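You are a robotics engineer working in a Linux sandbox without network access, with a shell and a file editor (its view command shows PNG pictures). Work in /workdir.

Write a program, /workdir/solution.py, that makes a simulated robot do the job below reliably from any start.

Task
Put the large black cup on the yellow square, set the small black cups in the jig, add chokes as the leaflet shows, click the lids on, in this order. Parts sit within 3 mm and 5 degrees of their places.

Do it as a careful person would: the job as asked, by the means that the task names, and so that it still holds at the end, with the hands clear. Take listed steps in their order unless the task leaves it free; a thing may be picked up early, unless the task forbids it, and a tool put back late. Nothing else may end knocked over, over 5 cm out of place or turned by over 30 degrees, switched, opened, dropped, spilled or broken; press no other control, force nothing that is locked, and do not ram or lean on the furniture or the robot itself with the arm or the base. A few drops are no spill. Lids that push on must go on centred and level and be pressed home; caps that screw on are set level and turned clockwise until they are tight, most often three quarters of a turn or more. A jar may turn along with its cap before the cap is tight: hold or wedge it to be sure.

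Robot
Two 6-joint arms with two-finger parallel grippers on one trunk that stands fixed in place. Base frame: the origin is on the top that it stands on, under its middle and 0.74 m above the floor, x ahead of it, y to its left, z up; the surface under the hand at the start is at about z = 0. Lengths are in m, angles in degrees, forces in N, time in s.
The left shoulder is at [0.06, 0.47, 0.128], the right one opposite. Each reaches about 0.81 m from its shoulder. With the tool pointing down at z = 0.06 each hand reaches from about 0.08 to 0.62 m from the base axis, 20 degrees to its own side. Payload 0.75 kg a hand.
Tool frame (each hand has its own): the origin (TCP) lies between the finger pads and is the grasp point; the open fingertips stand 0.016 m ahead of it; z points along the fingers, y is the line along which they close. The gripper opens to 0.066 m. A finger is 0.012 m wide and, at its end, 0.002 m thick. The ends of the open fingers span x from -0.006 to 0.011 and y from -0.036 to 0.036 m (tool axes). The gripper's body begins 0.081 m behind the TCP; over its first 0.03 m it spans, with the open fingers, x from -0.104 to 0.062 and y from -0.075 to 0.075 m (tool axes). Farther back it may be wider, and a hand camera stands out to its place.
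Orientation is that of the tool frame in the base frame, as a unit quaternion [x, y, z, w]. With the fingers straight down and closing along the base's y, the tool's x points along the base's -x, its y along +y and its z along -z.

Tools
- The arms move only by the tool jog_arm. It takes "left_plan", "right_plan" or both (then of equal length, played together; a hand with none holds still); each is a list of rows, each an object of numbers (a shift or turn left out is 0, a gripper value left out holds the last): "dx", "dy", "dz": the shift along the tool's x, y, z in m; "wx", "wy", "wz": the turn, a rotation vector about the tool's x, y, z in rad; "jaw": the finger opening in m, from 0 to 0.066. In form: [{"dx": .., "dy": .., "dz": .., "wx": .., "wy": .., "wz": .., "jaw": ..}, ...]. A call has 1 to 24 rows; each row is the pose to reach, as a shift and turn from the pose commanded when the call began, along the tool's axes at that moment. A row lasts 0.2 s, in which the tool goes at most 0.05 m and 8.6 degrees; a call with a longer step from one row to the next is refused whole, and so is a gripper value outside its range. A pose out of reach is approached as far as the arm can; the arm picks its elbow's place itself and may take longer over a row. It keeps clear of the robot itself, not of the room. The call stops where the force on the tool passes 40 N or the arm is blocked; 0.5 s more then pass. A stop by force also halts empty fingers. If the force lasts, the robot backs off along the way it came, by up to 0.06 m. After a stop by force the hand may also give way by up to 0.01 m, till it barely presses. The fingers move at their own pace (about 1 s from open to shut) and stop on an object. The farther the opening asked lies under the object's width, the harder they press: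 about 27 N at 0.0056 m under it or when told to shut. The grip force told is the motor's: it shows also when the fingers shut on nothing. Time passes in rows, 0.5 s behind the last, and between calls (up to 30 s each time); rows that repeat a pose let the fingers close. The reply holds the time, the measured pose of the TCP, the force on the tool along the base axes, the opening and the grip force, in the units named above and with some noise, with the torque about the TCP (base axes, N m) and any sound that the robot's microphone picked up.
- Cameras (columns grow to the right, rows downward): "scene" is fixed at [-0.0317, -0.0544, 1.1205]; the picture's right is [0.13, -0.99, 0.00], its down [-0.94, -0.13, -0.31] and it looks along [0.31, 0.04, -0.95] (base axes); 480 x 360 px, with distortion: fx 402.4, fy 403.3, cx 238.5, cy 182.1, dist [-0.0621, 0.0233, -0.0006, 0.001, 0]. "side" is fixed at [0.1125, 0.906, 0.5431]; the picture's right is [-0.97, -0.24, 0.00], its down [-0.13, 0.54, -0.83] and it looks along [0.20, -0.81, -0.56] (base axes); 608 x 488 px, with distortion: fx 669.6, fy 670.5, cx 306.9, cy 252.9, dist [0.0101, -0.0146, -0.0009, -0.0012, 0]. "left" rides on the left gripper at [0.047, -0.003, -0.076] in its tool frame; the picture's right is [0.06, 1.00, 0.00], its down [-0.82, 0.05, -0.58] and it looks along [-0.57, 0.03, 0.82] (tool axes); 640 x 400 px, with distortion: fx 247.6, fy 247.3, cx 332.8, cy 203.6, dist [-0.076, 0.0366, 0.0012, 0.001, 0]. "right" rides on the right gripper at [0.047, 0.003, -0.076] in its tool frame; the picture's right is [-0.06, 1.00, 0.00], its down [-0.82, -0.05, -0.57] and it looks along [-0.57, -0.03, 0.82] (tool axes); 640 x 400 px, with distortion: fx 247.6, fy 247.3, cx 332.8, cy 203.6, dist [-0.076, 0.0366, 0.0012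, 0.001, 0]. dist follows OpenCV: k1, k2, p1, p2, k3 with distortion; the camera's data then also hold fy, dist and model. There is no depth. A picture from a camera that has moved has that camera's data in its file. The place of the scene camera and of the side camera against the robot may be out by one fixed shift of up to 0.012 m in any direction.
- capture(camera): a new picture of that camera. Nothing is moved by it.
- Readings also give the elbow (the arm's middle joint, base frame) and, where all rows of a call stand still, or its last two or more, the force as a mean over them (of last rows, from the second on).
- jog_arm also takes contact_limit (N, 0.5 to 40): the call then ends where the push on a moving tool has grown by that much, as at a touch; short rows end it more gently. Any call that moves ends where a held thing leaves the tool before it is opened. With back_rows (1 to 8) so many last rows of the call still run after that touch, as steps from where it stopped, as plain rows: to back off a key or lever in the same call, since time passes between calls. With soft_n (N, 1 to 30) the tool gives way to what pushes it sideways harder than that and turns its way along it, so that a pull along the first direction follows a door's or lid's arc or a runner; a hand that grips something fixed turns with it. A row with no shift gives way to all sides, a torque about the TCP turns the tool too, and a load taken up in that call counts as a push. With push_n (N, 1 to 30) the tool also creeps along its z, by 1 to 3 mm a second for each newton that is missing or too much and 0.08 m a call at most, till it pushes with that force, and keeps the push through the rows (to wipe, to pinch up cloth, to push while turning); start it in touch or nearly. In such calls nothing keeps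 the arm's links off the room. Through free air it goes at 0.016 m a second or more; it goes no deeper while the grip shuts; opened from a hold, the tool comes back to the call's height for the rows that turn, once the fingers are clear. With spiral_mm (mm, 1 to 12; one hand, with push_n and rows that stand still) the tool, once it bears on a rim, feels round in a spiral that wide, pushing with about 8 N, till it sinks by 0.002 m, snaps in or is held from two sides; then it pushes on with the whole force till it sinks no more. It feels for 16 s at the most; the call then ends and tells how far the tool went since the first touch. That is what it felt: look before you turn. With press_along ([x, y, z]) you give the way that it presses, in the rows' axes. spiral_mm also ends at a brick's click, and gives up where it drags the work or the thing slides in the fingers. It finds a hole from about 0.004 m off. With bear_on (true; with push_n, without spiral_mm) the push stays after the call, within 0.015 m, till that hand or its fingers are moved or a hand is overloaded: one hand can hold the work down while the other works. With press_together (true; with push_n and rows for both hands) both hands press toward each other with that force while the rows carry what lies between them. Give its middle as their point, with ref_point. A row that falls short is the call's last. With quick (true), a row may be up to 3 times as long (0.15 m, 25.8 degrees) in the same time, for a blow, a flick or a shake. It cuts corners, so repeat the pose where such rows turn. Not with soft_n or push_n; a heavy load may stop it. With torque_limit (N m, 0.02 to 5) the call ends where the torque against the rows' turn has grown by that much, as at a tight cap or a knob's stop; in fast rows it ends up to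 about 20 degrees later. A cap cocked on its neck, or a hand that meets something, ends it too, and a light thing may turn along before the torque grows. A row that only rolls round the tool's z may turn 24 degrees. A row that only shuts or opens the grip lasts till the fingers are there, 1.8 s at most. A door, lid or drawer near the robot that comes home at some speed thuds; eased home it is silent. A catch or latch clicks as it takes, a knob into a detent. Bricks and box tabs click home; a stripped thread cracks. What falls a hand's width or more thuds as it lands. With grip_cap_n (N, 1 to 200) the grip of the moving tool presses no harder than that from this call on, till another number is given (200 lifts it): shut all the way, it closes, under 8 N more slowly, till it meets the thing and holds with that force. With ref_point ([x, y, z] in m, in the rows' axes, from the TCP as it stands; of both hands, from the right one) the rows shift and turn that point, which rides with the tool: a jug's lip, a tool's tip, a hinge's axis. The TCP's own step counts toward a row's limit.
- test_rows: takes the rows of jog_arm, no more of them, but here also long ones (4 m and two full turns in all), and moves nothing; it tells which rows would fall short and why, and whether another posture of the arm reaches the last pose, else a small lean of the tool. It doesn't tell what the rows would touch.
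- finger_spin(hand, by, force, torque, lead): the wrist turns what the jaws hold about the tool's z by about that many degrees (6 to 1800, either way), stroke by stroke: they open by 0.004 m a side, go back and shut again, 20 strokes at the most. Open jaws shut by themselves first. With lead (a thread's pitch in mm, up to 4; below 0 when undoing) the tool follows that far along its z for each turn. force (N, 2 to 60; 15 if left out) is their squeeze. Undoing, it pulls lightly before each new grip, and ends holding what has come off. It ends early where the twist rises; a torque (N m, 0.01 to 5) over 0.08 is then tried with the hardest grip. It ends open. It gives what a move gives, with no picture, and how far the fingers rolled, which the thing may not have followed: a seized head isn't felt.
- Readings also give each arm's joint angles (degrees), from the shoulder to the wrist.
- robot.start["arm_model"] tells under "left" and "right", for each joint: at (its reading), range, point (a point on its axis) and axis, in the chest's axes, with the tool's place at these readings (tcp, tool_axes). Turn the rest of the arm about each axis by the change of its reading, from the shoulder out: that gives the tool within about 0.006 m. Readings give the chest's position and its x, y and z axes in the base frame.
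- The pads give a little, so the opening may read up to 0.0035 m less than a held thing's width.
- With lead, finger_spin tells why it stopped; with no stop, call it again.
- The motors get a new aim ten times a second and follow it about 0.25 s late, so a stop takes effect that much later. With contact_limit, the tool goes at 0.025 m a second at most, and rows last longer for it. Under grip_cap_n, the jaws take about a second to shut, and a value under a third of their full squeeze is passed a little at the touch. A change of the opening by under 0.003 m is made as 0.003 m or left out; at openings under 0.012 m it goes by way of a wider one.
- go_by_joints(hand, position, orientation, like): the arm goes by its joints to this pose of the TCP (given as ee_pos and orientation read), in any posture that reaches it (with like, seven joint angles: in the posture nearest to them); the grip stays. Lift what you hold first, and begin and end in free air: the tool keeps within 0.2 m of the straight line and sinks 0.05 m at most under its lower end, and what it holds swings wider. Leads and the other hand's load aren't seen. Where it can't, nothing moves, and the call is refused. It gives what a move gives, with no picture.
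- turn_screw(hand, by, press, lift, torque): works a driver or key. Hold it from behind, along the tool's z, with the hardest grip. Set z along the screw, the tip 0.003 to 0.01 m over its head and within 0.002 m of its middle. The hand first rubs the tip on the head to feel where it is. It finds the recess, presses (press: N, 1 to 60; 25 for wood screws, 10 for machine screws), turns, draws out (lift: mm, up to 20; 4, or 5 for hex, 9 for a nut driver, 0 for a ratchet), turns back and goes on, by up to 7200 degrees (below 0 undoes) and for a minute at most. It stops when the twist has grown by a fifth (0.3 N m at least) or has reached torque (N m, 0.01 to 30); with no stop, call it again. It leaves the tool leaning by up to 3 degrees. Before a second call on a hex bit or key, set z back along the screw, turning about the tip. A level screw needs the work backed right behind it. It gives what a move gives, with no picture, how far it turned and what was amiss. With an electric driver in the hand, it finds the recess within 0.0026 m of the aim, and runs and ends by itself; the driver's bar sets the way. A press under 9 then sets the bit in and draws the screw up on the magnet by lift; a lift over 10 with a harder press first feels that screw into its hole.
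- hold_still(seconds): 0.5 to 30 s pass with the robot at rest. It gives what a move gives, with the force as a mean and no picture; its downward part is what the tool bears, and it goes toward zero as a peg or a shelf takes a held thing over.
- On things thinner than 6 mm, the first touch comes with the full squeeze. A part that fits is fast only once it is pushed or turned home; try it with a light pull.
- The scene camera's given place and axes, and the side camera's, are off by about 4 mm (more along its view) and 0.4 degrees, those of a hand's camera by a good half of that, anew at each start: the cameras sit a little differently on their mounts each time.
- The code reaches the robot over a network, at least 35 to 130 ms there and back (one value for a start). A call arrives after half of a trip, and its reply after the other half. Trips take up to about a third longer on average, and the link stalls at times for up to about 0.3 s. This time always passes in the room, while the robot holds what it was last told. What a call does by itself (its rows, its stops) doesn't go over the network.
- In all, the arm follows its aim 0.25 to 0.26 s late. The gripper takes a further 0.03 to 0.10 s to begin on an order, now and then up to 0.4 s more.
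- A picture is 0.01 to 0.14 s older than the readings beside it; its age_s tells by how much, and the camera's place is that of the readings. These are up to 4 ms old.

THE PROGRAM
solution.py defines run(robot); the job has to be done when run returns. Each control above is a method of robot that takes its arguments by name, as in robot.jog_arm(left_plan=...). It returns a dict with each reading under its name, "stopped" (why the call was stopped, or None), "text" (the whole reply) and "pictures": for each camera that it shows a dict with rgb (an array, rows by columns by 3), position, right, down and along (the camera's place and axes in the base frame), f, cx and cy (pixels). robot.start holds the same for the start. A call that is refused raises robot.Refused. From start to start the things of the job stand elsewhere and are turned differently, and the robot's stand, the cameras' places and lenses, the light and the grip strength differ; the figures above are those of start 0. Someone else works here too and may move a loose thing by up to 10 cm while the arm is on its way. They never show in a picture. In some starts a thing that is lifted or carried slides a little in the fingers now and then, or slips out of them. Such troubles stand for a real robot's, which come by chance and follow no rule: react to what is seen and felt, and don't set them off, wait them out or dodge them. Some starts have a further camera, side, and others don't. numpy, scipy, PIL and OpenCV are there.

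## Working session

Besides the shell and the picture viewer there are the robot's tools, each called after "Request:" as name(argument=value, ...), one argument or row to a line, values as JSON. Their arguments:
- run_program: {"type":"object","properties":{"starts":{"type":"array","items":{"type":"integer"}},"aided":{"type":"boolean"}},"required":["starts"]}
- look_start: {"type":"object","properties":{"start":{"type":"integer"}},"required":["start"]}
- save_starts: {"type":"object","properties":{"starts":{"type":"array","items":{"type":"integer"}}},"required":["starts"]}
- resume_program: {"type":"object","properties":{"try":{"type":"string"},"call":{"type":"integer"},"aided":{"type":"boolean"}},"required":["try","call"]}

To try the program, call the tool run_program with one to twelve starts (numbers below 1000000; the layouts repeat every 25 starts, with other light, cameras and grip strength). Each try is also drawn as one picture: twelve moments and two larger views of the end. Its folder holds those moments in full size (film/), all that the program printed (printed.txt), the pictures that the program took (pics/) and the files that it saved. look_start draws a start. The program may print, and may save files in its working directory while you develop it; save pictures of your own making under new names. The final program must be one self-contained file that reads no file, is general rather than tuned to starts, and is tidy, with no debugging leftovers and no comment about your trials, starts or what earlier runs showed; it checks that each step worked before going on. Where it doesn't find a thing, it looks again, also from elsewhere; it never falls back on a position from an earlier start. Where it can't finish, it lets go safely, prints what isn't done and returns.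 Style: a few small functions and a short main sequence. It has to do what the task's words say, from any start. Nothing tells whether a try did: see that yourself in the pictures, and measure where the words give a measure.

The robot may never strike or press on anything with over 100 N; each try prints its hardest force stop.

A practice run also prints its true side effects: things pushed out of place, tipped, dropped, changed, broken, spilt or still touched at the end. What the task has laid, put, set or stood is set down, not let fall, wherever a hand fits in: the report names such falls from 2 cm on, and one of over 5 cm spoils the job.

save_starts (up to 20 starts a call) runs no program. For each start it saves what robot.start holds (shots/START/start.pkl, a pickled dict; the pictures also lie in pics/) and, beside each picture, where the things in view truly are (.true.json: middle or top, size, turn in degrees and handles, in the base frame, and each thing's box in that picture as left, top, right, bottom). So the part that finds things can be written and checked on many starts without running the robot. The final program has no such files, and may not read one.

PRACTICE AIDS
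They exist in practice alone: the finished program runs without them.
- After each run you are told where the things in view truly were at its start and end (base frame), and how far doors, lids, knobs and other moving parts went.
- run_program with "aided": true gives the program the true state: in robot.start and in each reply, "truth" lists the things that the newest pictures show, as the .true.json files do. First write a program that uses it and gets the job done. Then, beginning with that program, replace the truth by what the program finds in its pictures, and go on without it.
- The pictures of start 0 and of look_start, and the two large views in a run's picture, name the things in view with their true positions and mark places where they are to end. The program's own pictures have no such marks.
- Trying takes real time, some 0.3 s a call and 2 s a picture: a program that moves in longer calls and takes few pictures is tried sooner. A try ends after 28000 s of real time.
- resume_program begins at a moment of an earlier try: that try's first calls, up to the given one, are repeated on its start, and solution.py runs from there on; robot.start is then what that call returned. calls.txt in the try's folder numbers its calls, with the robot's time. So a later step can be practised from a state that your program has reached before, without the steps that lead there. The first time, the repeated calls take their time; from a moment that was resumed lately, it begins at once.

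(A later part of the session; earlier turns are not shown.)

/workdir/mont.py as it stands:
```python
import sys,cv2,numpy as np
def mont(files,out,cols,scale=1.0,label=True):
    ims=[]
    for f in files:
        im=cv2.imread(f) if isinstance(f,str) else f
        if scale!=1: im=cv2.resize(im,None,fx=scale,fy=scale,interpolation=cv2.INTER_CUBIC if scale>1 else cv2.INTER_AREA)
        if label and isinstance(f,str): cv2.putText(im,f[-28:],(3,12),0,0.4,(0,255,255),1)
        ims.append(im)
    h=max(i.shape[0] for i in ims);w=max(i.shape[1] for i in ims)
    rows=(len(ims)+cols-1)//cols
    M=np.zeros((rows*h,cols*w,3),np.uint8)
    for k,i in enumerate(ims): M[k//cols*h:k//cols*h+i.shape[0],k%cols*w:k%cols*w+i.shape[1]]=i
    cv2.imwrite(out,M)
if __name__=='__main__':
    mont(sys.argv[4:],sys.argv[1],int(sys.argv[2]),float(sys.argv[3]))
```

View /workdir/v/a.png

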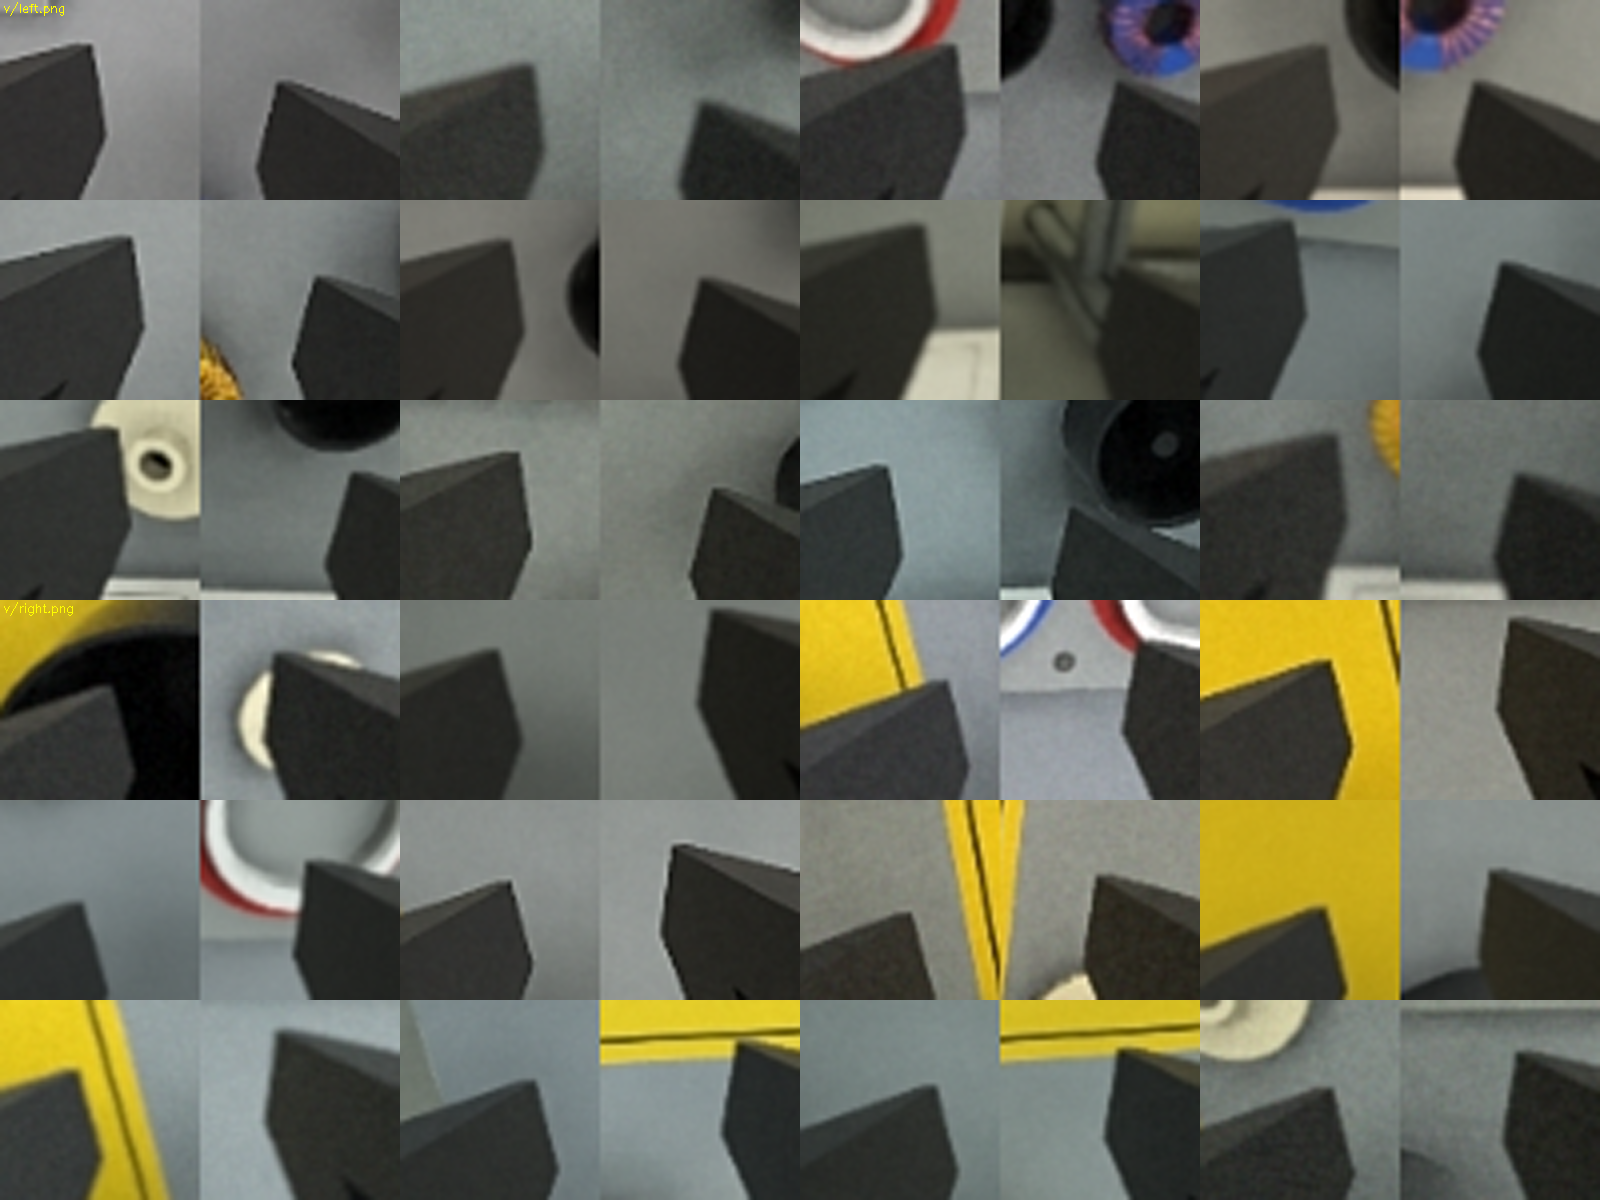

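```bash
cd /workdir; cat > lib0.py <<'E'
import numpy as np, pickle, time, os, cv2
from scipy.spatial.transform import Rotation as Rot
np.set_printoptions(precision=4,suppress=True,linewidth=170)
LOG=[]
def rz(a): c,s=np.cos(a),np.sin(a);return np.array([[c,-s,0],[s,c,0],[0,0,1.]])
def ry(a): c,s=np.cos(a),np.sin(a);return np.array([[c,0,s],[0,1,0],[-s,0,c]])
def T_(R=np.eye(3),p=(0,0,0)):
    T=np.eye(4);T[:3,:3]=R;T[:3,3]=p;return T
def down(yaw=0,tilt=0): return rz(np.radians(yaw))@ry(np.pi-np.radians(tilt))
SH={'left':np.array([0.06,0.47,0.128]),'right':np.array([0.06,-0.47,0.128])}
UP=np.array([0.05955,0,0.3]);FO=0.3;HA=0.1998
def fk(side,q):
    R=rz(q[0])@ry(q[1]);p=SH[side]+R@UP
    R=R@ry(q[2]);p=p+R[:,2]*FO
    R=R@rz(q[3])@ry(q[4])@rz(q[5])
    return T_(R,p+R[:,2]*HA)
def ik(side,T):
    w=T[:3,3]-T[:3,2]*HA-SH[side];d=np.linalg.norm(w);L=np.linalg.norm(UP)
    if d>L+FO-1e-4: return None
    a=np.arctan2(w[1],w[0]);off=np.arctan2(UP[0],UP[2])
    up=np.arccos(w[2]/d)-np.arccos((L*L+d*d-FO*FO)/(2*L*d))
    bend=np.arccos((d*d-L*L-FO*FO)/(2*L*FO))
    q1=up-off;q2=bend+off
    M=(rz(a)@ry(q1+q2)).T@T[:3,:3]
    return np.array([a,q1,q2,np.arctan2(M[1,2],M[0,2]),np.arccos(M[2,2]),np.arctan2(M[2,1],-M[2,0])])
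def readT(o,side): return T_(Rot.from_quat(o[side+'_orientation']).as_matrix(),o[side+'_ee_pos'])
class Arm:
    def __init__(s,robot,side):
        s.r=robot;s.side=side;s.T=readT(robot.start,side);s.o=robot.start
    def go(s,T,jaw=None,hold=2,step=0.04,**kw):
        D=np.linalg.inv(s.T)@T
        d=D[:3,3];w=Rot.from_matrix(D[:3,:3]).as_rotvec()
        n=int(max(1,np.ceil(np.linalg.norm(d)/step),np.ceil(np.degrees(np.linalg.norm(w))/8)))
        if n+hold>24:
            s.go(s.T@T_(Rot.from_rotvec(w/2).as_matrix(),d/2),jaw,0,step,**kw);return s.go(T,jaw,hold,step,**kw)
        rows=[]
        for i in list(range(1,n+1))+[n]*hold:
            row=dict(zip(['dx','dy','dz','wx','wy','wz'],map(float,np.r_[d,w]*i/n)))
            if jaw is not None: row['jaw']=jaw
            rows.append(row)
        o=s.r.jog_arm(**{s.side+'_plan':rows},**kw)
        s.T=T.copy();s.o=o
        if o['stopped']: print('STOP',o['stopped'])
        LOG.append(dict(kind='go',side=s.side,cmd=T.copy(),o=o))
        return o
    def look(s,tag=''):
        o=s.r.capture(camera=s.side)
        LOG.append(dict(kind='pic',side=s.side,cmd=s.T.copy(),o=s.o,pic=o['pictures'][s.side],tag=tag,truth=o.get('truth')))
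        return o['pictures'][s.side]
def cap(robot,c,tag=''):
    o=robot.capture(camera=c);LOG.append(dict(kind=c,pic=o['pictures'][c],tag=tag,truth=o.get('truth')));return o
E
cat > e1.py <<'E'
def run(robot):
    tr=robot.start['truth'];sq=[t for t in tr if t['name']=='yellow square'][0]['top']
    J=np.array([0.29,sq[1]+0.33,0.01])
    A={s:Arm(robot,s) for s in SH};rng=np.random.default_rng(0)
    park={'left':T_(down(0),[0.3,0.5,0.3]),'right':T_(down(0),[0.3,-0.5,0.3])}
    for s in A: A[s].go(park[s])
    cap(robot,'scene')
    for s,a in A.items():
        sg=1 if s=='left' else -1
        n=0
        while n<32:
            yaw=-sg*rng.uniform(-50,140);tilt=rng.uniform(-15,40);h=rng.uniform(0.13,0.27)
            R=down(yaw,tilt)@Rot.from_rotvec([rng.uniform(-.2,.2),0,0]).as_matrix()
            v=R@np.array([-np.sin(0.27),rng.uniform(-.15,.15),np.cos(0.27)])
            C=J-v*(h+0.07)/(-v[2]);p=C-R@np.array([0.047,0,-0.076]);T=T_(R,p);q=ik(s,T)
            if q is None or q[2]<0.65 or p[0]>0.40 or p[0]<0.12 or p[2]<0.13 or abs(q[5])>2.5 or q[4]>2.1: continue
            if abs(yaw+sg*0)>0 and n and abs(yaw-last)>100: continue
            last=yaw;n+=1
            a.go(T);a.look('cal')
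        T0=T_(down(-sg*40,15),J+[-0.03,sg*0.05,0.14])
        a.go(T0);a.look('step')
        for ax in range(3):
            for k in list(range(1,7))+list(range(5,-7,-1))+list(range(-5,1)):
                T=T0.copy();T[ax,3]+=0.002*k
                a.go(T,hold=0)
                if k%3==0: a.look('step')
        a.go(park[s])
    pickle.dump(LOG,open('log.pkl','wb'))
E
cat lib0.py e1.py > solution.py; python - <<'E'
from lib0 import *
st=pickle.load(open('shots/0/start.pkl','rb'))
for s in SH:
    q=ik(s,readT(st,s));print(np.degrees(q),st[s+'_joint angles'],np.abs(fk(s,q)-readT(st,s)).max())
E
```

```text
[-51.1534  12.3504  76.8217  -0.0461  92.0451 -50.8108] [51.1, 12.4, 0.0, 76.8, 0.0, 92.0, 50.8] 4.440892098500626e-16
[ 50.3904   9.2842  67.9856   0.091  103.6985  50.0675] [50.3, 9.3, 0.0, 68.0, 0.1, 103.8, 49.9] 2.220446049250313e-16
```

Request:
run_program(
  starts=[1,5,13],
  aided=true,
)

```text
start 1: the program ran to its end; ended at 310 s after 329 calls; force stops 0; side effects: none; picture: runs/004_start1/film.png
truly, at the start (base frame, m): large black cup middle [0.628, -0.064, 0.063], turned 157.0 degrees; yellow square top [0.396, -0.28, 0.0], turned -90.0 degrees; small black cup middle [0.403, 0.372, 0.018], turned 80.0 degrees; red choke middle [0.237, 0.315, 0.011], turned -50.0 degrees; small black cup middle [0.091, 0.302, 0.018], turned 121.0 degrees; blue choke middle [0.445, 0.243, 0.011], turned -106.0 degrees; small black cup middle [0.321, 0.581, 0.018], turned -115.0 degrees; yellow choke middle [0.251, 0.218, 0.011], turned -138.0 degrees; small black cup middle [0.151, 0.162, 0.018], turned 90.0 degrees; green choke middle [0.243, 0.41, 0.011], turned -125.0 degrees; cream lid middle [0.359, -0.4, 0.012], turned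 -96.0 degrees; cream lid middle [0.122, 0.031, 0.012], turned 141.0 degrees; cream lid middle [0.191, -0.199, 0.012], turned 174.0 degrees; cream lid middle [0.367, -0.145, 0.012], turned -21.0 degrees; leaflet middle [0.599, 0.33, 0.133], turned -89.0 degrees
truly, at the end (base frame, m): large black cup middle [0.628, -0.064, 0.063], turned 157.0 degrees; yellow square top [0.396, -0.28, 0.0], turned -90.0 degrees; small black cup middle [0.403, 0.372, 0.018], turned 80.0 degrees; red choke middle [0.237, 0.315, 0.011], turned -50.0 degrees; small black cup middle [0.091, 0.302, 0.018], turned 121.0 degrees; blue choke middle [0.445, 0.243, 0.011], turned -106.0 degrees; small black cup middle [0.321, 0.581, 0.018], turned -115.0 degrees; yellow choke middle [0.251, 0.218, 0.011], turned -138.0 degrees; small black cup middle [0.151, 0.162, 0.018], turned 90.0 degrees; green choke middle [0.243, 0.41, 0.011], turned -125.0 degrees; cream lid middle [0.359, -0.4, 0.012], turned -96.0 degrees; cream lid middle [0.122, 0.031, 0.012], turned 141.0 degrees; cream lid middle [0.191, -0.199, 0.012], turned 174.0 degrees; cream lid middle [0.367, -0.145, 0.012], turned -21.0 degrees; leaflet middle [0.599, 0.33, 0.133], turned -89.0 degrees; masking tape middle [0.606, -0.37, 0.013], turned -90.0 degrees

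start 5: the program ran to its end; ended at 312 s after 329 calls; force stops 0; side effects: none; picture: runs/004_start5/film.png
truly, at the start (base frame, m): large black cup middle [0.577, -0.092, 0.063], turned 96.0 degrees; yellow square top [0.396, -0.33, 0.0], turned -90.0 degrees; small black cup middle [0.025, 0.247, 0.018], turned -46.0 degrees; red choke middle [0.336, 0.317, 0.011], turned -41.0 degrees; small black cup middle [0.15, -0.005, 0.018], turned 79.0 degrees; blue choke middle [0.394, 0.414, 0.011], turned 100.0 degrees; small black cup middle [0.312, 0.194, 0.018], turned -89.0 degrees; yellow choke middle [0.311, 0.472, 0.011], turned -178.0 degrees; small black cup middle [0.43, 0.174, 0.018], turned -30.0 degrees; green choke middle [0.105, 0.141, 0.011], turned -94.0 degrees; cream lid middle [0.225, -0.183, 0.012], turned -80.0 degrees; cream lid middle [0.305, -0.169, 0.012], turned 4.0 degrees; cream lid middle [0.128, -0.192, 0.012], turned -161.0 degrees; cream lid middle [0.488, -0.227, 0.012], turned 151.0 degrees; leaflet middle [0.607, 0.254, 0.133], turned -83.0 degrees
truly, at the end (base frame, m): large black cup middle [0.577, -0.092, 0.063], turned 96.0 degrees; yellow square top [0.396, -0.33, 0.0], turned -90.0 degrees; small black cup middle [0.025, 0.247, 0.018], turned -46.0 degrees; red choke middle [0.336, 0.317, 0.011], turned -41.0 degrees; small black cup middle [0.15, -0.005, 0.018], turned 79.0 degrees; blue choke middle [0.394, 0.414, 0.011], turned 100.0 degrees; small black cup middle [0.312, 0.194, 0.018], turned -89.0 degrees; yellow choke middle [0.311, 0.472, 0.011], turned -178.0 degrees; small black cup middle [0.43, 0.174, 0.018], turned -30.0 degrees; green choke middle [0.105, 0.141, 0.011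], turned -94.0 degrees; cream lid middle [0.225, -0.183, 0.012], turned -80.0 degrees; cream lid middle [0.305, -0.169, 0.012], turned 4.0 degrees; cream lid middle [0.128, -0.192, 0.012], turned -161.0 degrees; cream lid middle [0.488, -0.227, 0.012], turned 151.0 degrees; masking tape middle [0.606, -0.42, 0.013], turned -90.0 degrees; leaflet middle [0.607, 0.254, 0.133], turned -83.0 degrees

start 13: the program ran to its end; ended at 289 s after 329 calls; force stops 0; side effects: none; picture: runs/004_start13/film.png
truly, at the start (base frame, m): large black cup middle [0.614, -0.263, 0.063], turned 16.0 degrees; yellow square top [0.396, -0.43, 0.0], turned -90.0 degrees; small black cup middle [0.028, -0.114, 0.018], turned -172.0 degrees; red choke middle [0.135, 0.162, 0.011], turned -34.0 degrees; small black cup middle [0.278, 0.369, 0.018], turned -101.0 degrees; blue choke middle [0.407, 0.358, 0.011], turned 82.0 degrees; small black cup middle [0.192, 0.065, 0.018], turned 61.0 degrees; yellow choke middle [0.367, 0.279, 0.011], turned 124.0 degrees; small black cup middle [0.435, -0.074, 0.018], turned -11.0 degrees; green choke middle [0.419, 0.109, 0.011], turned -120.0 degrees; cream lid middle [0.128, -0.186, 0.012], turned -60.0 degrees; cream lid middle [0.439, -0.216, 0.012], turned -177.0 degrees; cream lid middle [0.233, -0.258, 0.012], turned 158.0 degrees; cream lid middle [0.328, -0.286, 0.012], turned 123.0 degrees; leaflet middle [0.602, 0.154, 0.133], turned -84.0 degrees
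truly, at the end (base frame, m): large black cup middle [0.614, -0.263, 0.063], turned 16.0 degrees; yellow square top [0.396, -0.43, 0.0], turned -90.0 degrees; small black cup middle [0.028, -0.114, 0.018], turned -172.0 degrees; red choke middle [0.135, 0.162, 0.011], turned -34.0 degrees; small black cup middle [0.278, 0.369, 0.018], turned -101.0 degrees; blue choke middle [0.407, 0.358, 0.011], turned 82.0 degrees; small black cup middle [0.192, 0.065, 0.018], turned 61.0 degrees; yellow choke middle [0.367, 0.279, 0.011], turned 124.0 degrees; small black cup middle [0.435, -0.074, 0.018], turned -11.0 degrees; green choke middle [0.419, 0.109, 0.011], turned -120.0 degrees; cream lid middle [0.128, -0.186, 0.012], turned -60.0 degrees; cream lid middle [0.439, -0.216, 0.012], turned -177.0 degrees; cream lid middle [0.233, -0.258, 0.012], turned 158.0 degrees; cream lid middle [0.328, -0.286, 0.012], turned 123.0 degrees; masking tape middle [0.606, -0.52, 0.013], turned -90.0 degrees
```

```bash
cd /workdir; df -h . | tail -1; du -sh runs; cat > t4.py <<'E'
from lib0 import *
from mont import mont
L=pickle.load(open('runs/004_start5/log.pkl','rb'))
P=[l for l in L if l['kind']=='pic' and l['tag']=='cal']
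mont([l['pic']['rgb'][...,::-1].copy() for l in P[::4]],'v/a.png',4,0.7)
G=[l for l in L if l['kind']=='go' and l['side']=='left']
for g in G[1:34:3]+G[34:60]:
    qc=ik('left',g['cmd']);T=readT(g['o'],'left');q=ik('left',T)
    print(np.round(g['cmd'][:3,3]*1000),np.round((T-g['cmd'])[:3,3]*1000,1),np.round(np.degrees(q-qc),2),np.round(np.degrees(q),2))
E
python t4.py
```

```text
/dev/vda        252G  2.0G   80G   3% /
405M	runs
[242.  -4. 141.] [ 3.   2.1 -2. ] [ 0.29  0.23  0.04  0.27  0.25 -0.47] [-73.05  32.06  60.96  11.35  88.16  -3.25]
[193.  81. 271.] [ 1.7 -1.  -7.3] [-0.08  0.82  0.28  0.58 -0.07 -0.17] [-74.19   1.86  82.24   6.88  82.96 -64.31]
[269.  38. 256.] [-2.1 -0.2 -1.1] [-0.46  0.19 -0.04  0.56  0.37  0.56] [-68.6   23.83  52.02  10.3  100.76  34.22]
[179. 141. 294.] [ 0.5  3.7 -4. ] [-0.16 -0.65  1.4   0.75 -0.58 -0.38] [-73.06 -15.29  97.12   5.65  77.27 -40.88]
[393. 160. 182.] [-1.1 -0.4  0.6] [-0.24 -0.04 -0.18  0.34  0.24 -0.72] [-28.27  26.39  69.66 -35.94  98.53  99.69]
[224. 191. 186.] [-0.4 -1.8 -0.2] [-0.8   0.23 -0.07  1.5  -0.29 -1.74] [-59.85 -27.43 132.13   0.06  38.36 -10.  ]
[135. 171. 256.] [ 0.8 -1.2 -1.2] [-0.54  0.37  0.11  1.23 -0.01 -0.77] [-89.03 -26.04 115.87  22.58  66.79 -62.29]
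[238.  38. 212.] [ 0.1  2.7 -1.3] [-0.1  -0.31  0.63  0.59 -0.07 -0.  ] [-66.92  11.47  79.58  -1.3   75.43 -43.4 ]
[289.  11. 153.] [ 0.8  0.9 -1.7] [-0.06  0.12  0.13  0.48  0.02  0.11] [-62.97  36.93  49.57  -0.92  97.67  50.55]
[295.  61. 169.] [-2.4  0.7 -9.9] [-0.43  0.79  0.56  0.56 -0.05 -0.77] [-57.68  15.86  82.88  -6.47  71.59  14.46]
[244.  53. 276.] [-2.5  1.1 -1.9] [-0.51 -0.38  0.91  0.66 -0.28  0.4 ] [-65.39  16.19  59.7   -2.19  97.87 -42.33]
[262.  50. 150.] [-2.9  2.3 -2.1] [-0.59 -0.37  0.97  0.97 -0.27 -0.95] [-67.81  12.79  90.05   8.5   64.28 -30.63]
[264.  50. 150.] [-2.6  1.9 -1.7] [-0.53 -0.25  0.7   0.86 -0.05 -0.98] [-67.51  13.06  89.56   8.33  64.54 -30.38]
[266.  50. 150.] [-2.2  1.6 -1.2] [-0.5  -0.19  0.52  0.84  0.07 -0.92] [-67.22  13.26  89.18   8.25  64.68 -30.04]
[268.  50. 150.] [-2.1  2.2 -1.3] [-0.45 -0.29  0.68  0.84 -0.01 -0.88] [-66.92  13.31  89.12   8.17  64.65 -29.72]
[270.  50. 150.] [-2.5  1.4 -0.8] [-0.54 -0.2   0.46  0.85  0.14 -0.96] [-66.77  13.55  88.68   8.12  64.82 -29.52]
[272.  50. 150.] [-2.6  2.2 -1.4] [-0.51 -0.33  0.75  0.86 -0.04 -0.95] [-66.49  13.58  88.76   8.06  64.68 -29.24]
[270.  50. 150.] [-0.5  2.1 -1.1] [-0.26 -0.16  0.46  0.79  0.06 -0.66] [-66.48  13.59  88.68   8.06  64.74 -29.22]
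[268.  50. 150.] [ 1.5  2.  -1.1] [-0.01  0.    0.22  0.72  0.1  -0.39] [-66.49  13.61  88.66   8.06  64.75 -29.23]
[266.  50. 150.] [ 3.3  1.7 -1. ] [ 0.19  0.19 -0.07  0.68  0.18 -0.27] [-66.53  13.64  88.59   8.08  64.79 -29.39]
[264.  50. 150.] [ 4.   1.  -1.1] [ 0.24  0.27 -0.13  0.68  0.   -0.23] [-66.73  13.57  88.73   8.15  64.59 -29.63]
[262.  50. 150.] [ 3.8  0.  -1.5] [ 0.12  0.49 -0.38  0.79  0.13 -0.37] [-67.1   13.65  88.69   8.32  64.69 -30.05]
[260.  50. 150.] [ 4.6 -0.4 -1.7] [ 0.21  0.63 -0.54  0.77  0.14 -0.28] [-67.27  13.64  88.75   8.37  64.67 -30.24]
[258.  50. 150.] [ 3.9 -0.5 -3.1] [ 0.12  0.75 -0.46  0.78  0.12 -0.39] [-67.61  13.62  89.03   8.45  64.62 -30.63]
[256.  50. 150.] [ 3.9  0.  -4.7] [ 0.15  0.82 -0.28  0.76  0.02 -0.26] [-67.83  13.55  89.41   8.49  64.5  -30.78]
[254.  50. 150.] [ 4.7 -0.4 -5.1] [ 0.24  0.96 -0.4   0.74 -0.   -0.18] [-68.    13.56  89.48   8.54  64.45 -30.98]
[252.  50. 150.] [ 3.5  0.  -6.6] [ 0.07  1.04 -0.24  0.86  0.06 -0.55] [-68.43  13.49  89.84   8.73  64.49 -31.63]
[250.  50. 150.] [ 4.1 -0.6 -6. ] [ 0.16  1.1  -0.44  0.75  0.1  -0.41] [-68.6   13.42  89.83   8.68  64.5  -31.78]
[248.  50. 150.] [ 4.4 -0.2 -6.7] [ 0.18  1.14 -0.36  0.83  0.07 -0.42] [-68.83  13.32  90.1    8.83  64.45 -32.08]
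[250.  50. 150.] [ 1.8 -0.3 -6.1] [-0.16  0.95 -0.22  0.9   0.16 -0.78] [-68.91  13.27  90.06   8.84  64.56 -32.15]
[252.  50. 150.] [-0.2 -0.2 -6. ] [-0.41  0.79 -0.01  0.97  0.14 -1.06] [-68.91  13.25  90.07   8.84  64.57 -32.14]
[254.  50. 150.] [-2.2 -0.1 -6. ] [-0.62  0.57  0.31  0.94 -0.04 -1.13] [-68.86  13.17  90.19   8.74  64.41 -31.93]
[256.  50. 150.] [-2.   0.9 -6. ] [-0.54  0.51  0.38  0.9   0.1  -1.02] [-68.53  13.24  90.07   8.64  64.58 -31.54]
[258.  50. 150.] [-2.1  1.6 -5.7] [-0.52  0.26  0.69  0.91 -0.13 -0.91] [-68.25  13.14  90.18   8.58  64.37 -31.15]
[260.  50. 150.] [-2.2  2.1 -5.3] [-0.5   0.15  0.78  0.91 -0.11 -0.89] [-67.98  13.16  90.06   8.51  64.42 -30.85]
[260.  52. 150.] [-2.1 -0.1 -5. ] [-0.6   0.52  0.18  0.92  0.12 -0.97] [-67.98  13.19  89.96   8.51  64.49 -30.84]
[260.  54. 150.] [-0.9 -2.  -4.8] [-0.56  0.83 -0.26  0.92  0.09 -0.92] [-67.82  13.15  90.     8.49  64.3  -30.69]
```

View /workdir/v/a.png

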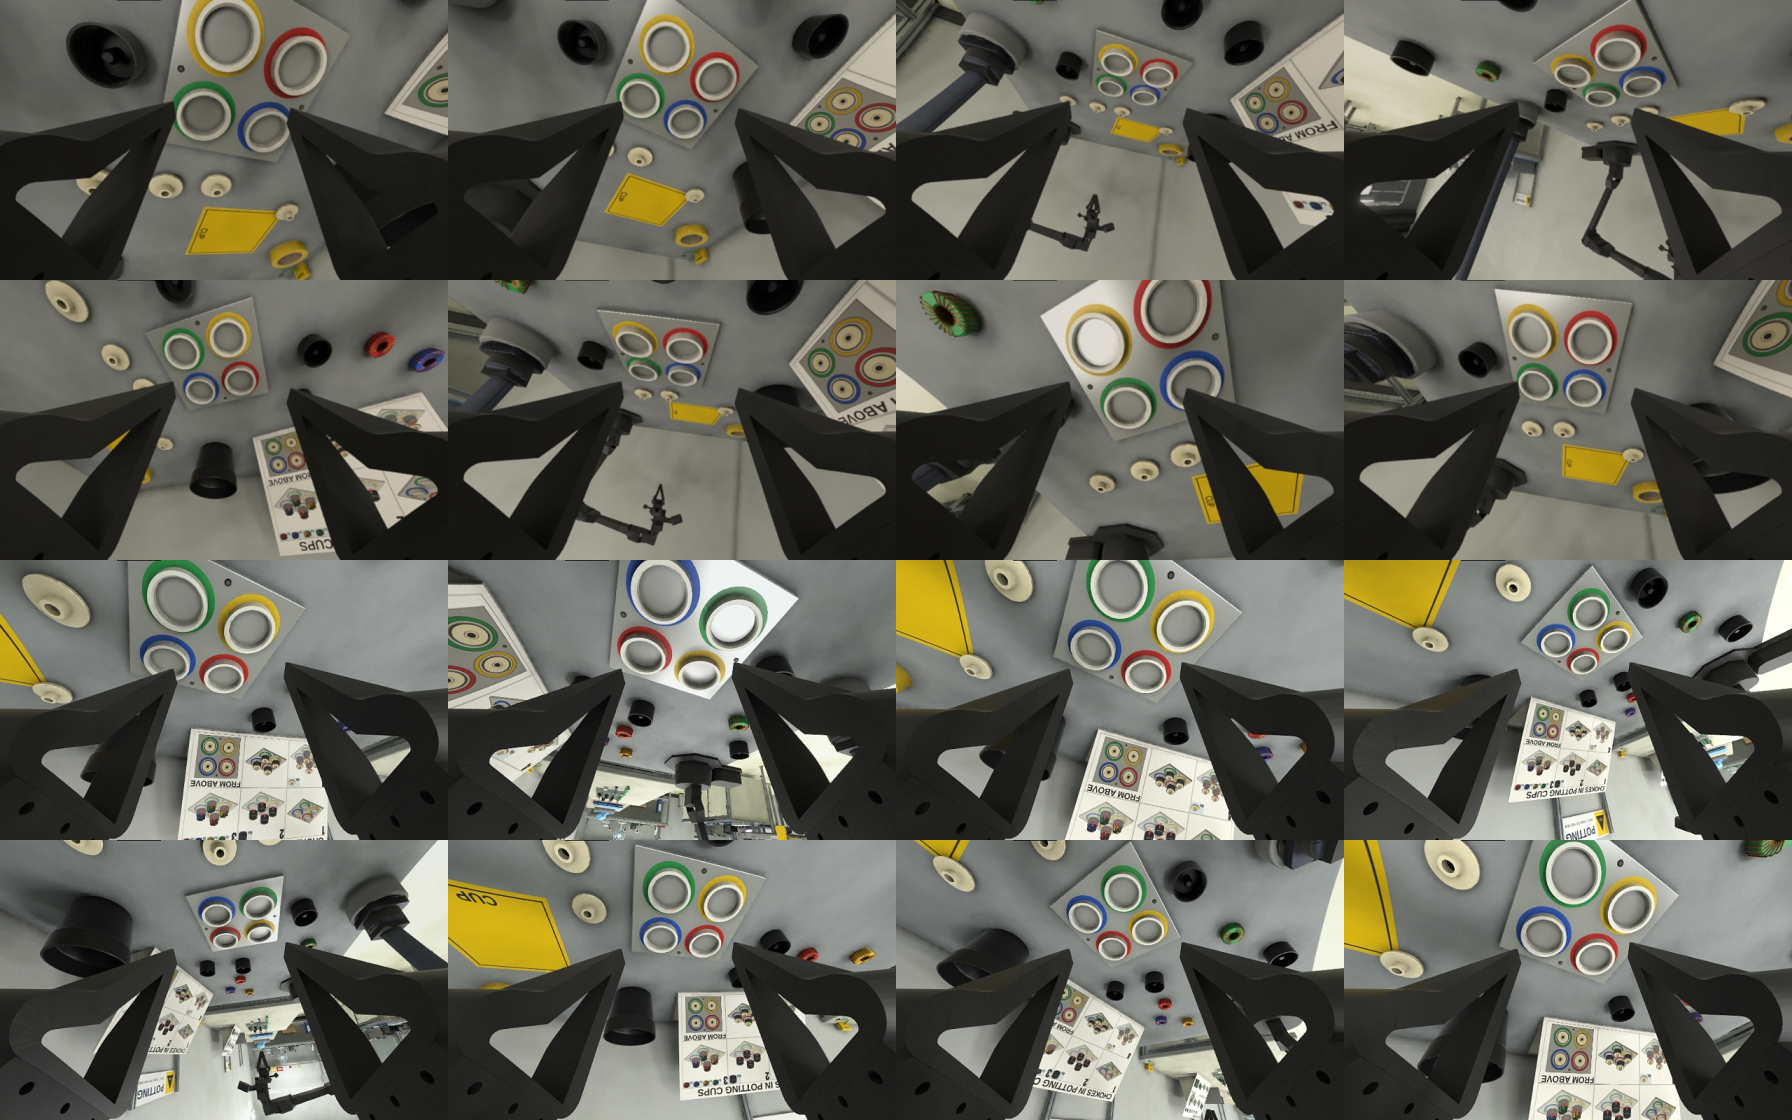

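```bash
cd /workdir; cat > vis0.py <<'E'
from lib0 import *
from scipy.optimize import least_squares
def inv(T): return T_(T[:3,:3].T,-T[:3,:3].T@T[:3,3])
def ap(T,P): return np.asarray(P)@T[:3,:3].T+T[:3,3]
def tw(x): return T_(cv2.Rodrigues(np.array(x[3:6],float))[0],x[:3])
def untw(T): return np.r_[T[:3,3],cv2.Rodrigues(T[:3,:3].copy())[0].ravel()]
class View:
    def __init__(s,p):
        s.p=p;R=np.array([p['right'],p['down'],p['along']]).T
        u,_,v=np.linalg.svd(R);s.T=T_(u@v,p['position'])
        s.rgb=p['rgb'].astype(np.float32)
        g=s.rgb.mean(2);m=(g>60)&(g<200)&(np.ptp(s.rgb,axis=2)<0.3*g)
        w=np.median(s.rgb[m]/g[m,None],0)
        s.bal=(s.rgb/w).astype(np.float32);s.g=s.bal.mean(2)
    def px(s,c):
        p=s.p;z=np.maximum(c[...,2],1e-3);x,y=c[...,0]/z,c[...,1]/z
        k1,k2,p1,p2,k3=p['dist'];r2=x*x+y*y;g=1+k1*r2+k2*r2*r2
        return np.stack([p['f']*(x*g+2*p1*x*y+p2*(r2+2*x*x))+p['cx'],p['fy']*(y*g+p1*(r2+2*y*y)+2*p2*x*y)+p['cy']],-1)
    def at(s,img,uv):
        sh=uv.shape[:-1];uv=uv.reshape(-1,sh[-1],2).astype(np.float32)
        r=cv2.remap(img,uv[...,0],uv[...,1],cv2.INTER_LINEAR,borderMode=cv2.BORDER_CONSTANT,borderValue=[np.nan]*4)
        return r.reshape(sh+img.shape[2:])
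    def tint(s,c):
        r,g,b=np.moveaxis(s.bal,2,0)
        return {'red':r-np.maximum(g,b),'green':g-np.maximum(r,b),'blue':b-np.maximum(r,g),'yellow':np.minimum(r,g)-b}[c]
def ring(c,r,z,n=48):
    a=np.arange(n)*2*np.pi/n
    return np.c_[c[0]+r*np.cos(a),c[1]+r*np.sin(a),np.full(n,z)]
def search(v,img,uv,nrm,reach,minstep):
    "falling edge along nrm"
    s=np.arange(-reach-2,reach+2.01,0.5)
    prof=v.at(img,uv[:,None]+s[None,:,None]*nrm[:,None])
    d=np.nan_to_num(prof[:,:-4]-prof[:,4:]);sd=s[2:-2]
    k=np.argmax(d[:,1:-1],1)+1;i=np.arange(len(uv))
    a,b,c=d[i,k-1],d[i,k],d[i,k+1]
    ok=(b>minstep)&(b>=a)&(b>=c)
    off=sd[k]+0.25*(a-c)/np.minimum(a-2*b+c,-1e-6)
    return uv+np.clip(off,-reach-1,reach+1)[:,None]*nrm,ok,b
def normals(v,A,B,C):
    "A pts, B next along, C outward"
    a,b,c=v.px(A),v.px(B),v.px(C);t=b-a;n=np.c_[t[:,1],-t[:,0]];n/=np.linalg.norm(n,axis=1)[:,None]+1e-12
    return a,n*np.sign(((c-a)*n).sum(1))[:,None]
def circ_edges(v,img,M,c,r,z,sign,reach,minstep,n=48):
    P=ring(c,r,z,n);rad=(P-[c[0],c[1],z])/r;tan=np.cross([0,0,1],rad)
    uv,nr=normals(v,ap(M,P),ap(M,P+1e-4*tan),ap(M,P+sign*1e-4*rad))
    m,ok,b=search(v,img,uv,nr,reach,minstep)
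    return rad,m,nr,ok
NEST={'red':(1,1),'blue':(1,-1),'yellow':(-1,1),'green':(-1,-1)}
E
cat > t5.py <<'E'
from vis0 import *
from mont import mont
import sys
def model(d,item):
    k,kind,rad=item
    c=np.array(NEST[k])*d[0]
    r,z={'col':(d[1],0),'base':(d[2],0),'out':(d[2],d[4]),'in':(d[3],d[4])}[kind]
    return rad*r+[c[0],c[1],z]
def measure(v,M,d,reach,full):
    out=[];cam=inv(M)[:3,3]
    for k in NEST:
        c=np.array(NEST[k])*d[0];t=v.tint(k)
        for kind,r,z,img,sg,ms in [('col',d[1],0,t,1,12),('base',d[2],0,t,-1,12),('out',d[2],d[4],-t,1,12),('in',d[3],d[4],v.g,-1,15)][:4 if full else 1]:
            rad,m,nr,ok=circ_edges(v,img,M,c,r,z,sg,reach,ms)
            P=rad*r+[c[0],c[1],z];e=(cam-P);e=e/e[:,2:]
            facing=(e*rad).sum(1)
            if kind=='col':
                ok&=np.linalg.norm((P+e*d[4])[:,:2]-c,axis=1)>d[2]+0.003
                ok&=v.at(v.g,(m+3*nr)[None])[0]>70
            if kind=='base': ok&=facing>0.1
            if kind=='out': ok&=(facing<-0.05)&(np.linalg.norm((P-e*d[4])[:,:2]-c,axis=1)<d[1]-0.003)&(v.at(v.g,(m-2*nr)[None])[0]>120)
            if kind=='in': ok&=(facing<-0.1)
            if ok.any(): out.append(((k,kind,rad[ok]),m[ok],nr[ok]))
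    return out
def res(v,M,d,E): return np.concatenate([((v.px(ap(M,model(d,it)))-m)*nr).sum(1) for it,m,nr in E])
def fit(v,J,d):
    M=inv(v.T)@T_(np.eye(3),J)
    sh=np.stack(np.meshgrid(np.arange(-60,61,3),np.arange(-60,61,3)),-1).reshape(-1,1,2)
    sc=0
    for k in NEST:
        uv=v.px(ap(M,ring(np.array(NEST[k])*d[0],0.038,0,24)))
        sc=sc+np.nan_to_num(v.at(cv2.GaussianBlur(np.clip(v.tint(k),0,40),(0,0),2),uv[None]+sh)).sum(1)
    s=sh[np.argmax(sc),0];uv=v.px(M[:3,3])+s
    x=least_squares(lambda x:v.px((tw([0,0,0,x[0],x[1],0])@M)[:3,3])-uv,[0,0]).x
    M=tw([0,0,0,x[0],x[1],0])@M
    for reach,full in [(10,0),(6,0),(4,0),(3,1),(2,1)]:
        E=measure(v,M,d,reach,full)
        x=least_squares(lambda x:np.r_[res(v,M@tw(x),d,E),x/[.02,.02,.02,.2,.2,.2]],np.zeros(6),loss='soft_l1',f_scale=0.3,x_scale=[.001]*3+[.01]*3).x
        M=M@tw(x)
    return M,E
if __name__=='__main__':
  d=np.array([0.045,0.042,0.032,0.027,0.014])
  L=pickle.load(open('runs/004_start13/log.pkl','rb'))
  P=[l for l in L if l['kind']=='pic' and l['tag']=='cal'][::3]
  V=[View(l['pic']) for l in P]
  for it in range(3):
    F=[fit(v,[0.29,-0.1,0.006],d) for v in V]
    def allres(x):
        dd=np.r_[d[0],x[:4]]
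        return np.concatenate([res(v,M@tw(x[4+6*i:10+6*i]),dd,E) for i,(v,(M,E)) in enumerate(zip(V,F))])
    r=least_squares(allres,np.r_[d[1:],np.zeros(6*len(V))],loss='soft_l1',f_scale=0.3,x_scale=np.r_[[.001]*4,([.001]*3+[.01]*3)*len(V)],max_nfev=12)
    d[1:]=r.x[:4];print(d*1000,np.median(abs(r.fun)))
  ims=[]
  for v,(M,E) in list(zip(V,F))[::4]:
    im=cv2.resize(v.p['rgb'][:260,120:540,::-1],None,fx=2,fy=2,interpolation=cv2.INTER_CUBIC)
    for it,m,nr in E:
        for u in v.px(ap(M,model(d,it))): cv2.circle(im,tuple(np.round((u-[120,0])*2+.5).astype(int)),1,(255,0,255),-1)
    ims.append(im);print([(it[1],round(float(np.median(res(v,M,d,[(it,m,nr)]))),2)) for it,m,nr in E])
  mont(ims,'v/a.png',2)
E
time python t5.py
```

```text
[45.     40.9787 32.5934 26.7717 10.6533] 0.262716353417499
[45.     40.9896 32.6281 26.6736 10.7155] 0.27199205624108413
[45.     40.9877 32.6229 26.6189 10.7729] 0.27003263682874645
[('col', 0.07), ('base', 0.08), ('out', -0.28), ('in', 0.49), ('col', -0.12), ('base', -0.11), ('out', 0.17), ('in', -0.21), ('col', -0.04), ('base', 0.19), ('out', -0.01), ('in', 0.72), ('col', -0.34), ('base', -0.17), ('out', 0.25), ('in', 0.05)]
[('col', 0.16), ('base', 0.03), ('out', -0.54), ('in', -0.61), ('col', -0.01), ('base', -0.2), ('out', -0.1), ('in', -0.18), ('col', -0.0), ('base', 0.31), ('out', -0.29), ('in', -0.55), ('col', -0.13), ('base', -0.35), ('out', -0.13), ('in', -0.56)]
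[('col', 0.07), ('base', 0.1), ('out', -0.53), ('in', -0.48), ('col', -0.05), ('base', -0.14), ('out', 0.05), ('in', -0.26), ('col', 0.12), ('base', 0.19), ('out', -0.55), ('in', -0.56), ('col', -0.04), ('base', -0.17), ('out', 0.01), ('in', -0.29)]
[('col', -0.03), ('base', 0.13), ('out', 0.17), ('in', 1.13), ('col', 0.18), ('base', -0.92), ('out', 0.15), ('in', 1.44), ('col', -0.02), ('base', 0.47), ('out', 0.42), ('in', 0.78), ('col', 0.18), ('base', -1.9), ('out', 0.26), ('in', 1.03)]
[('col', -0.14), ('base', 0.07), ('out', 0.01), ('in', 1.53), ('col', 0.04), ('base', -0.23), ('out', -0.13), ('in', 2.23), ('col', -0.32), ('base', 0.95), ('out', 0.15), ('in', 1.08), ('col', -0.02), ('base', -0.2), ('out', 0.17), ('in', 2.0)]
[('col', 0.07), ('base', -0.23), ('out', -0.17), ('in', -0.5), ('col', 0.02), ('base', -0.27), ('out', -0.0), ('in', -0.26), ('col', 0.13), ('out', -0.2), ('in', 1.97), ('col', -0.13), ('base', -0.46), ('out', -0.08), ('in', -0.63)]
real	0m35.640s
user	0m39.058s
sys	0m0.300s
```

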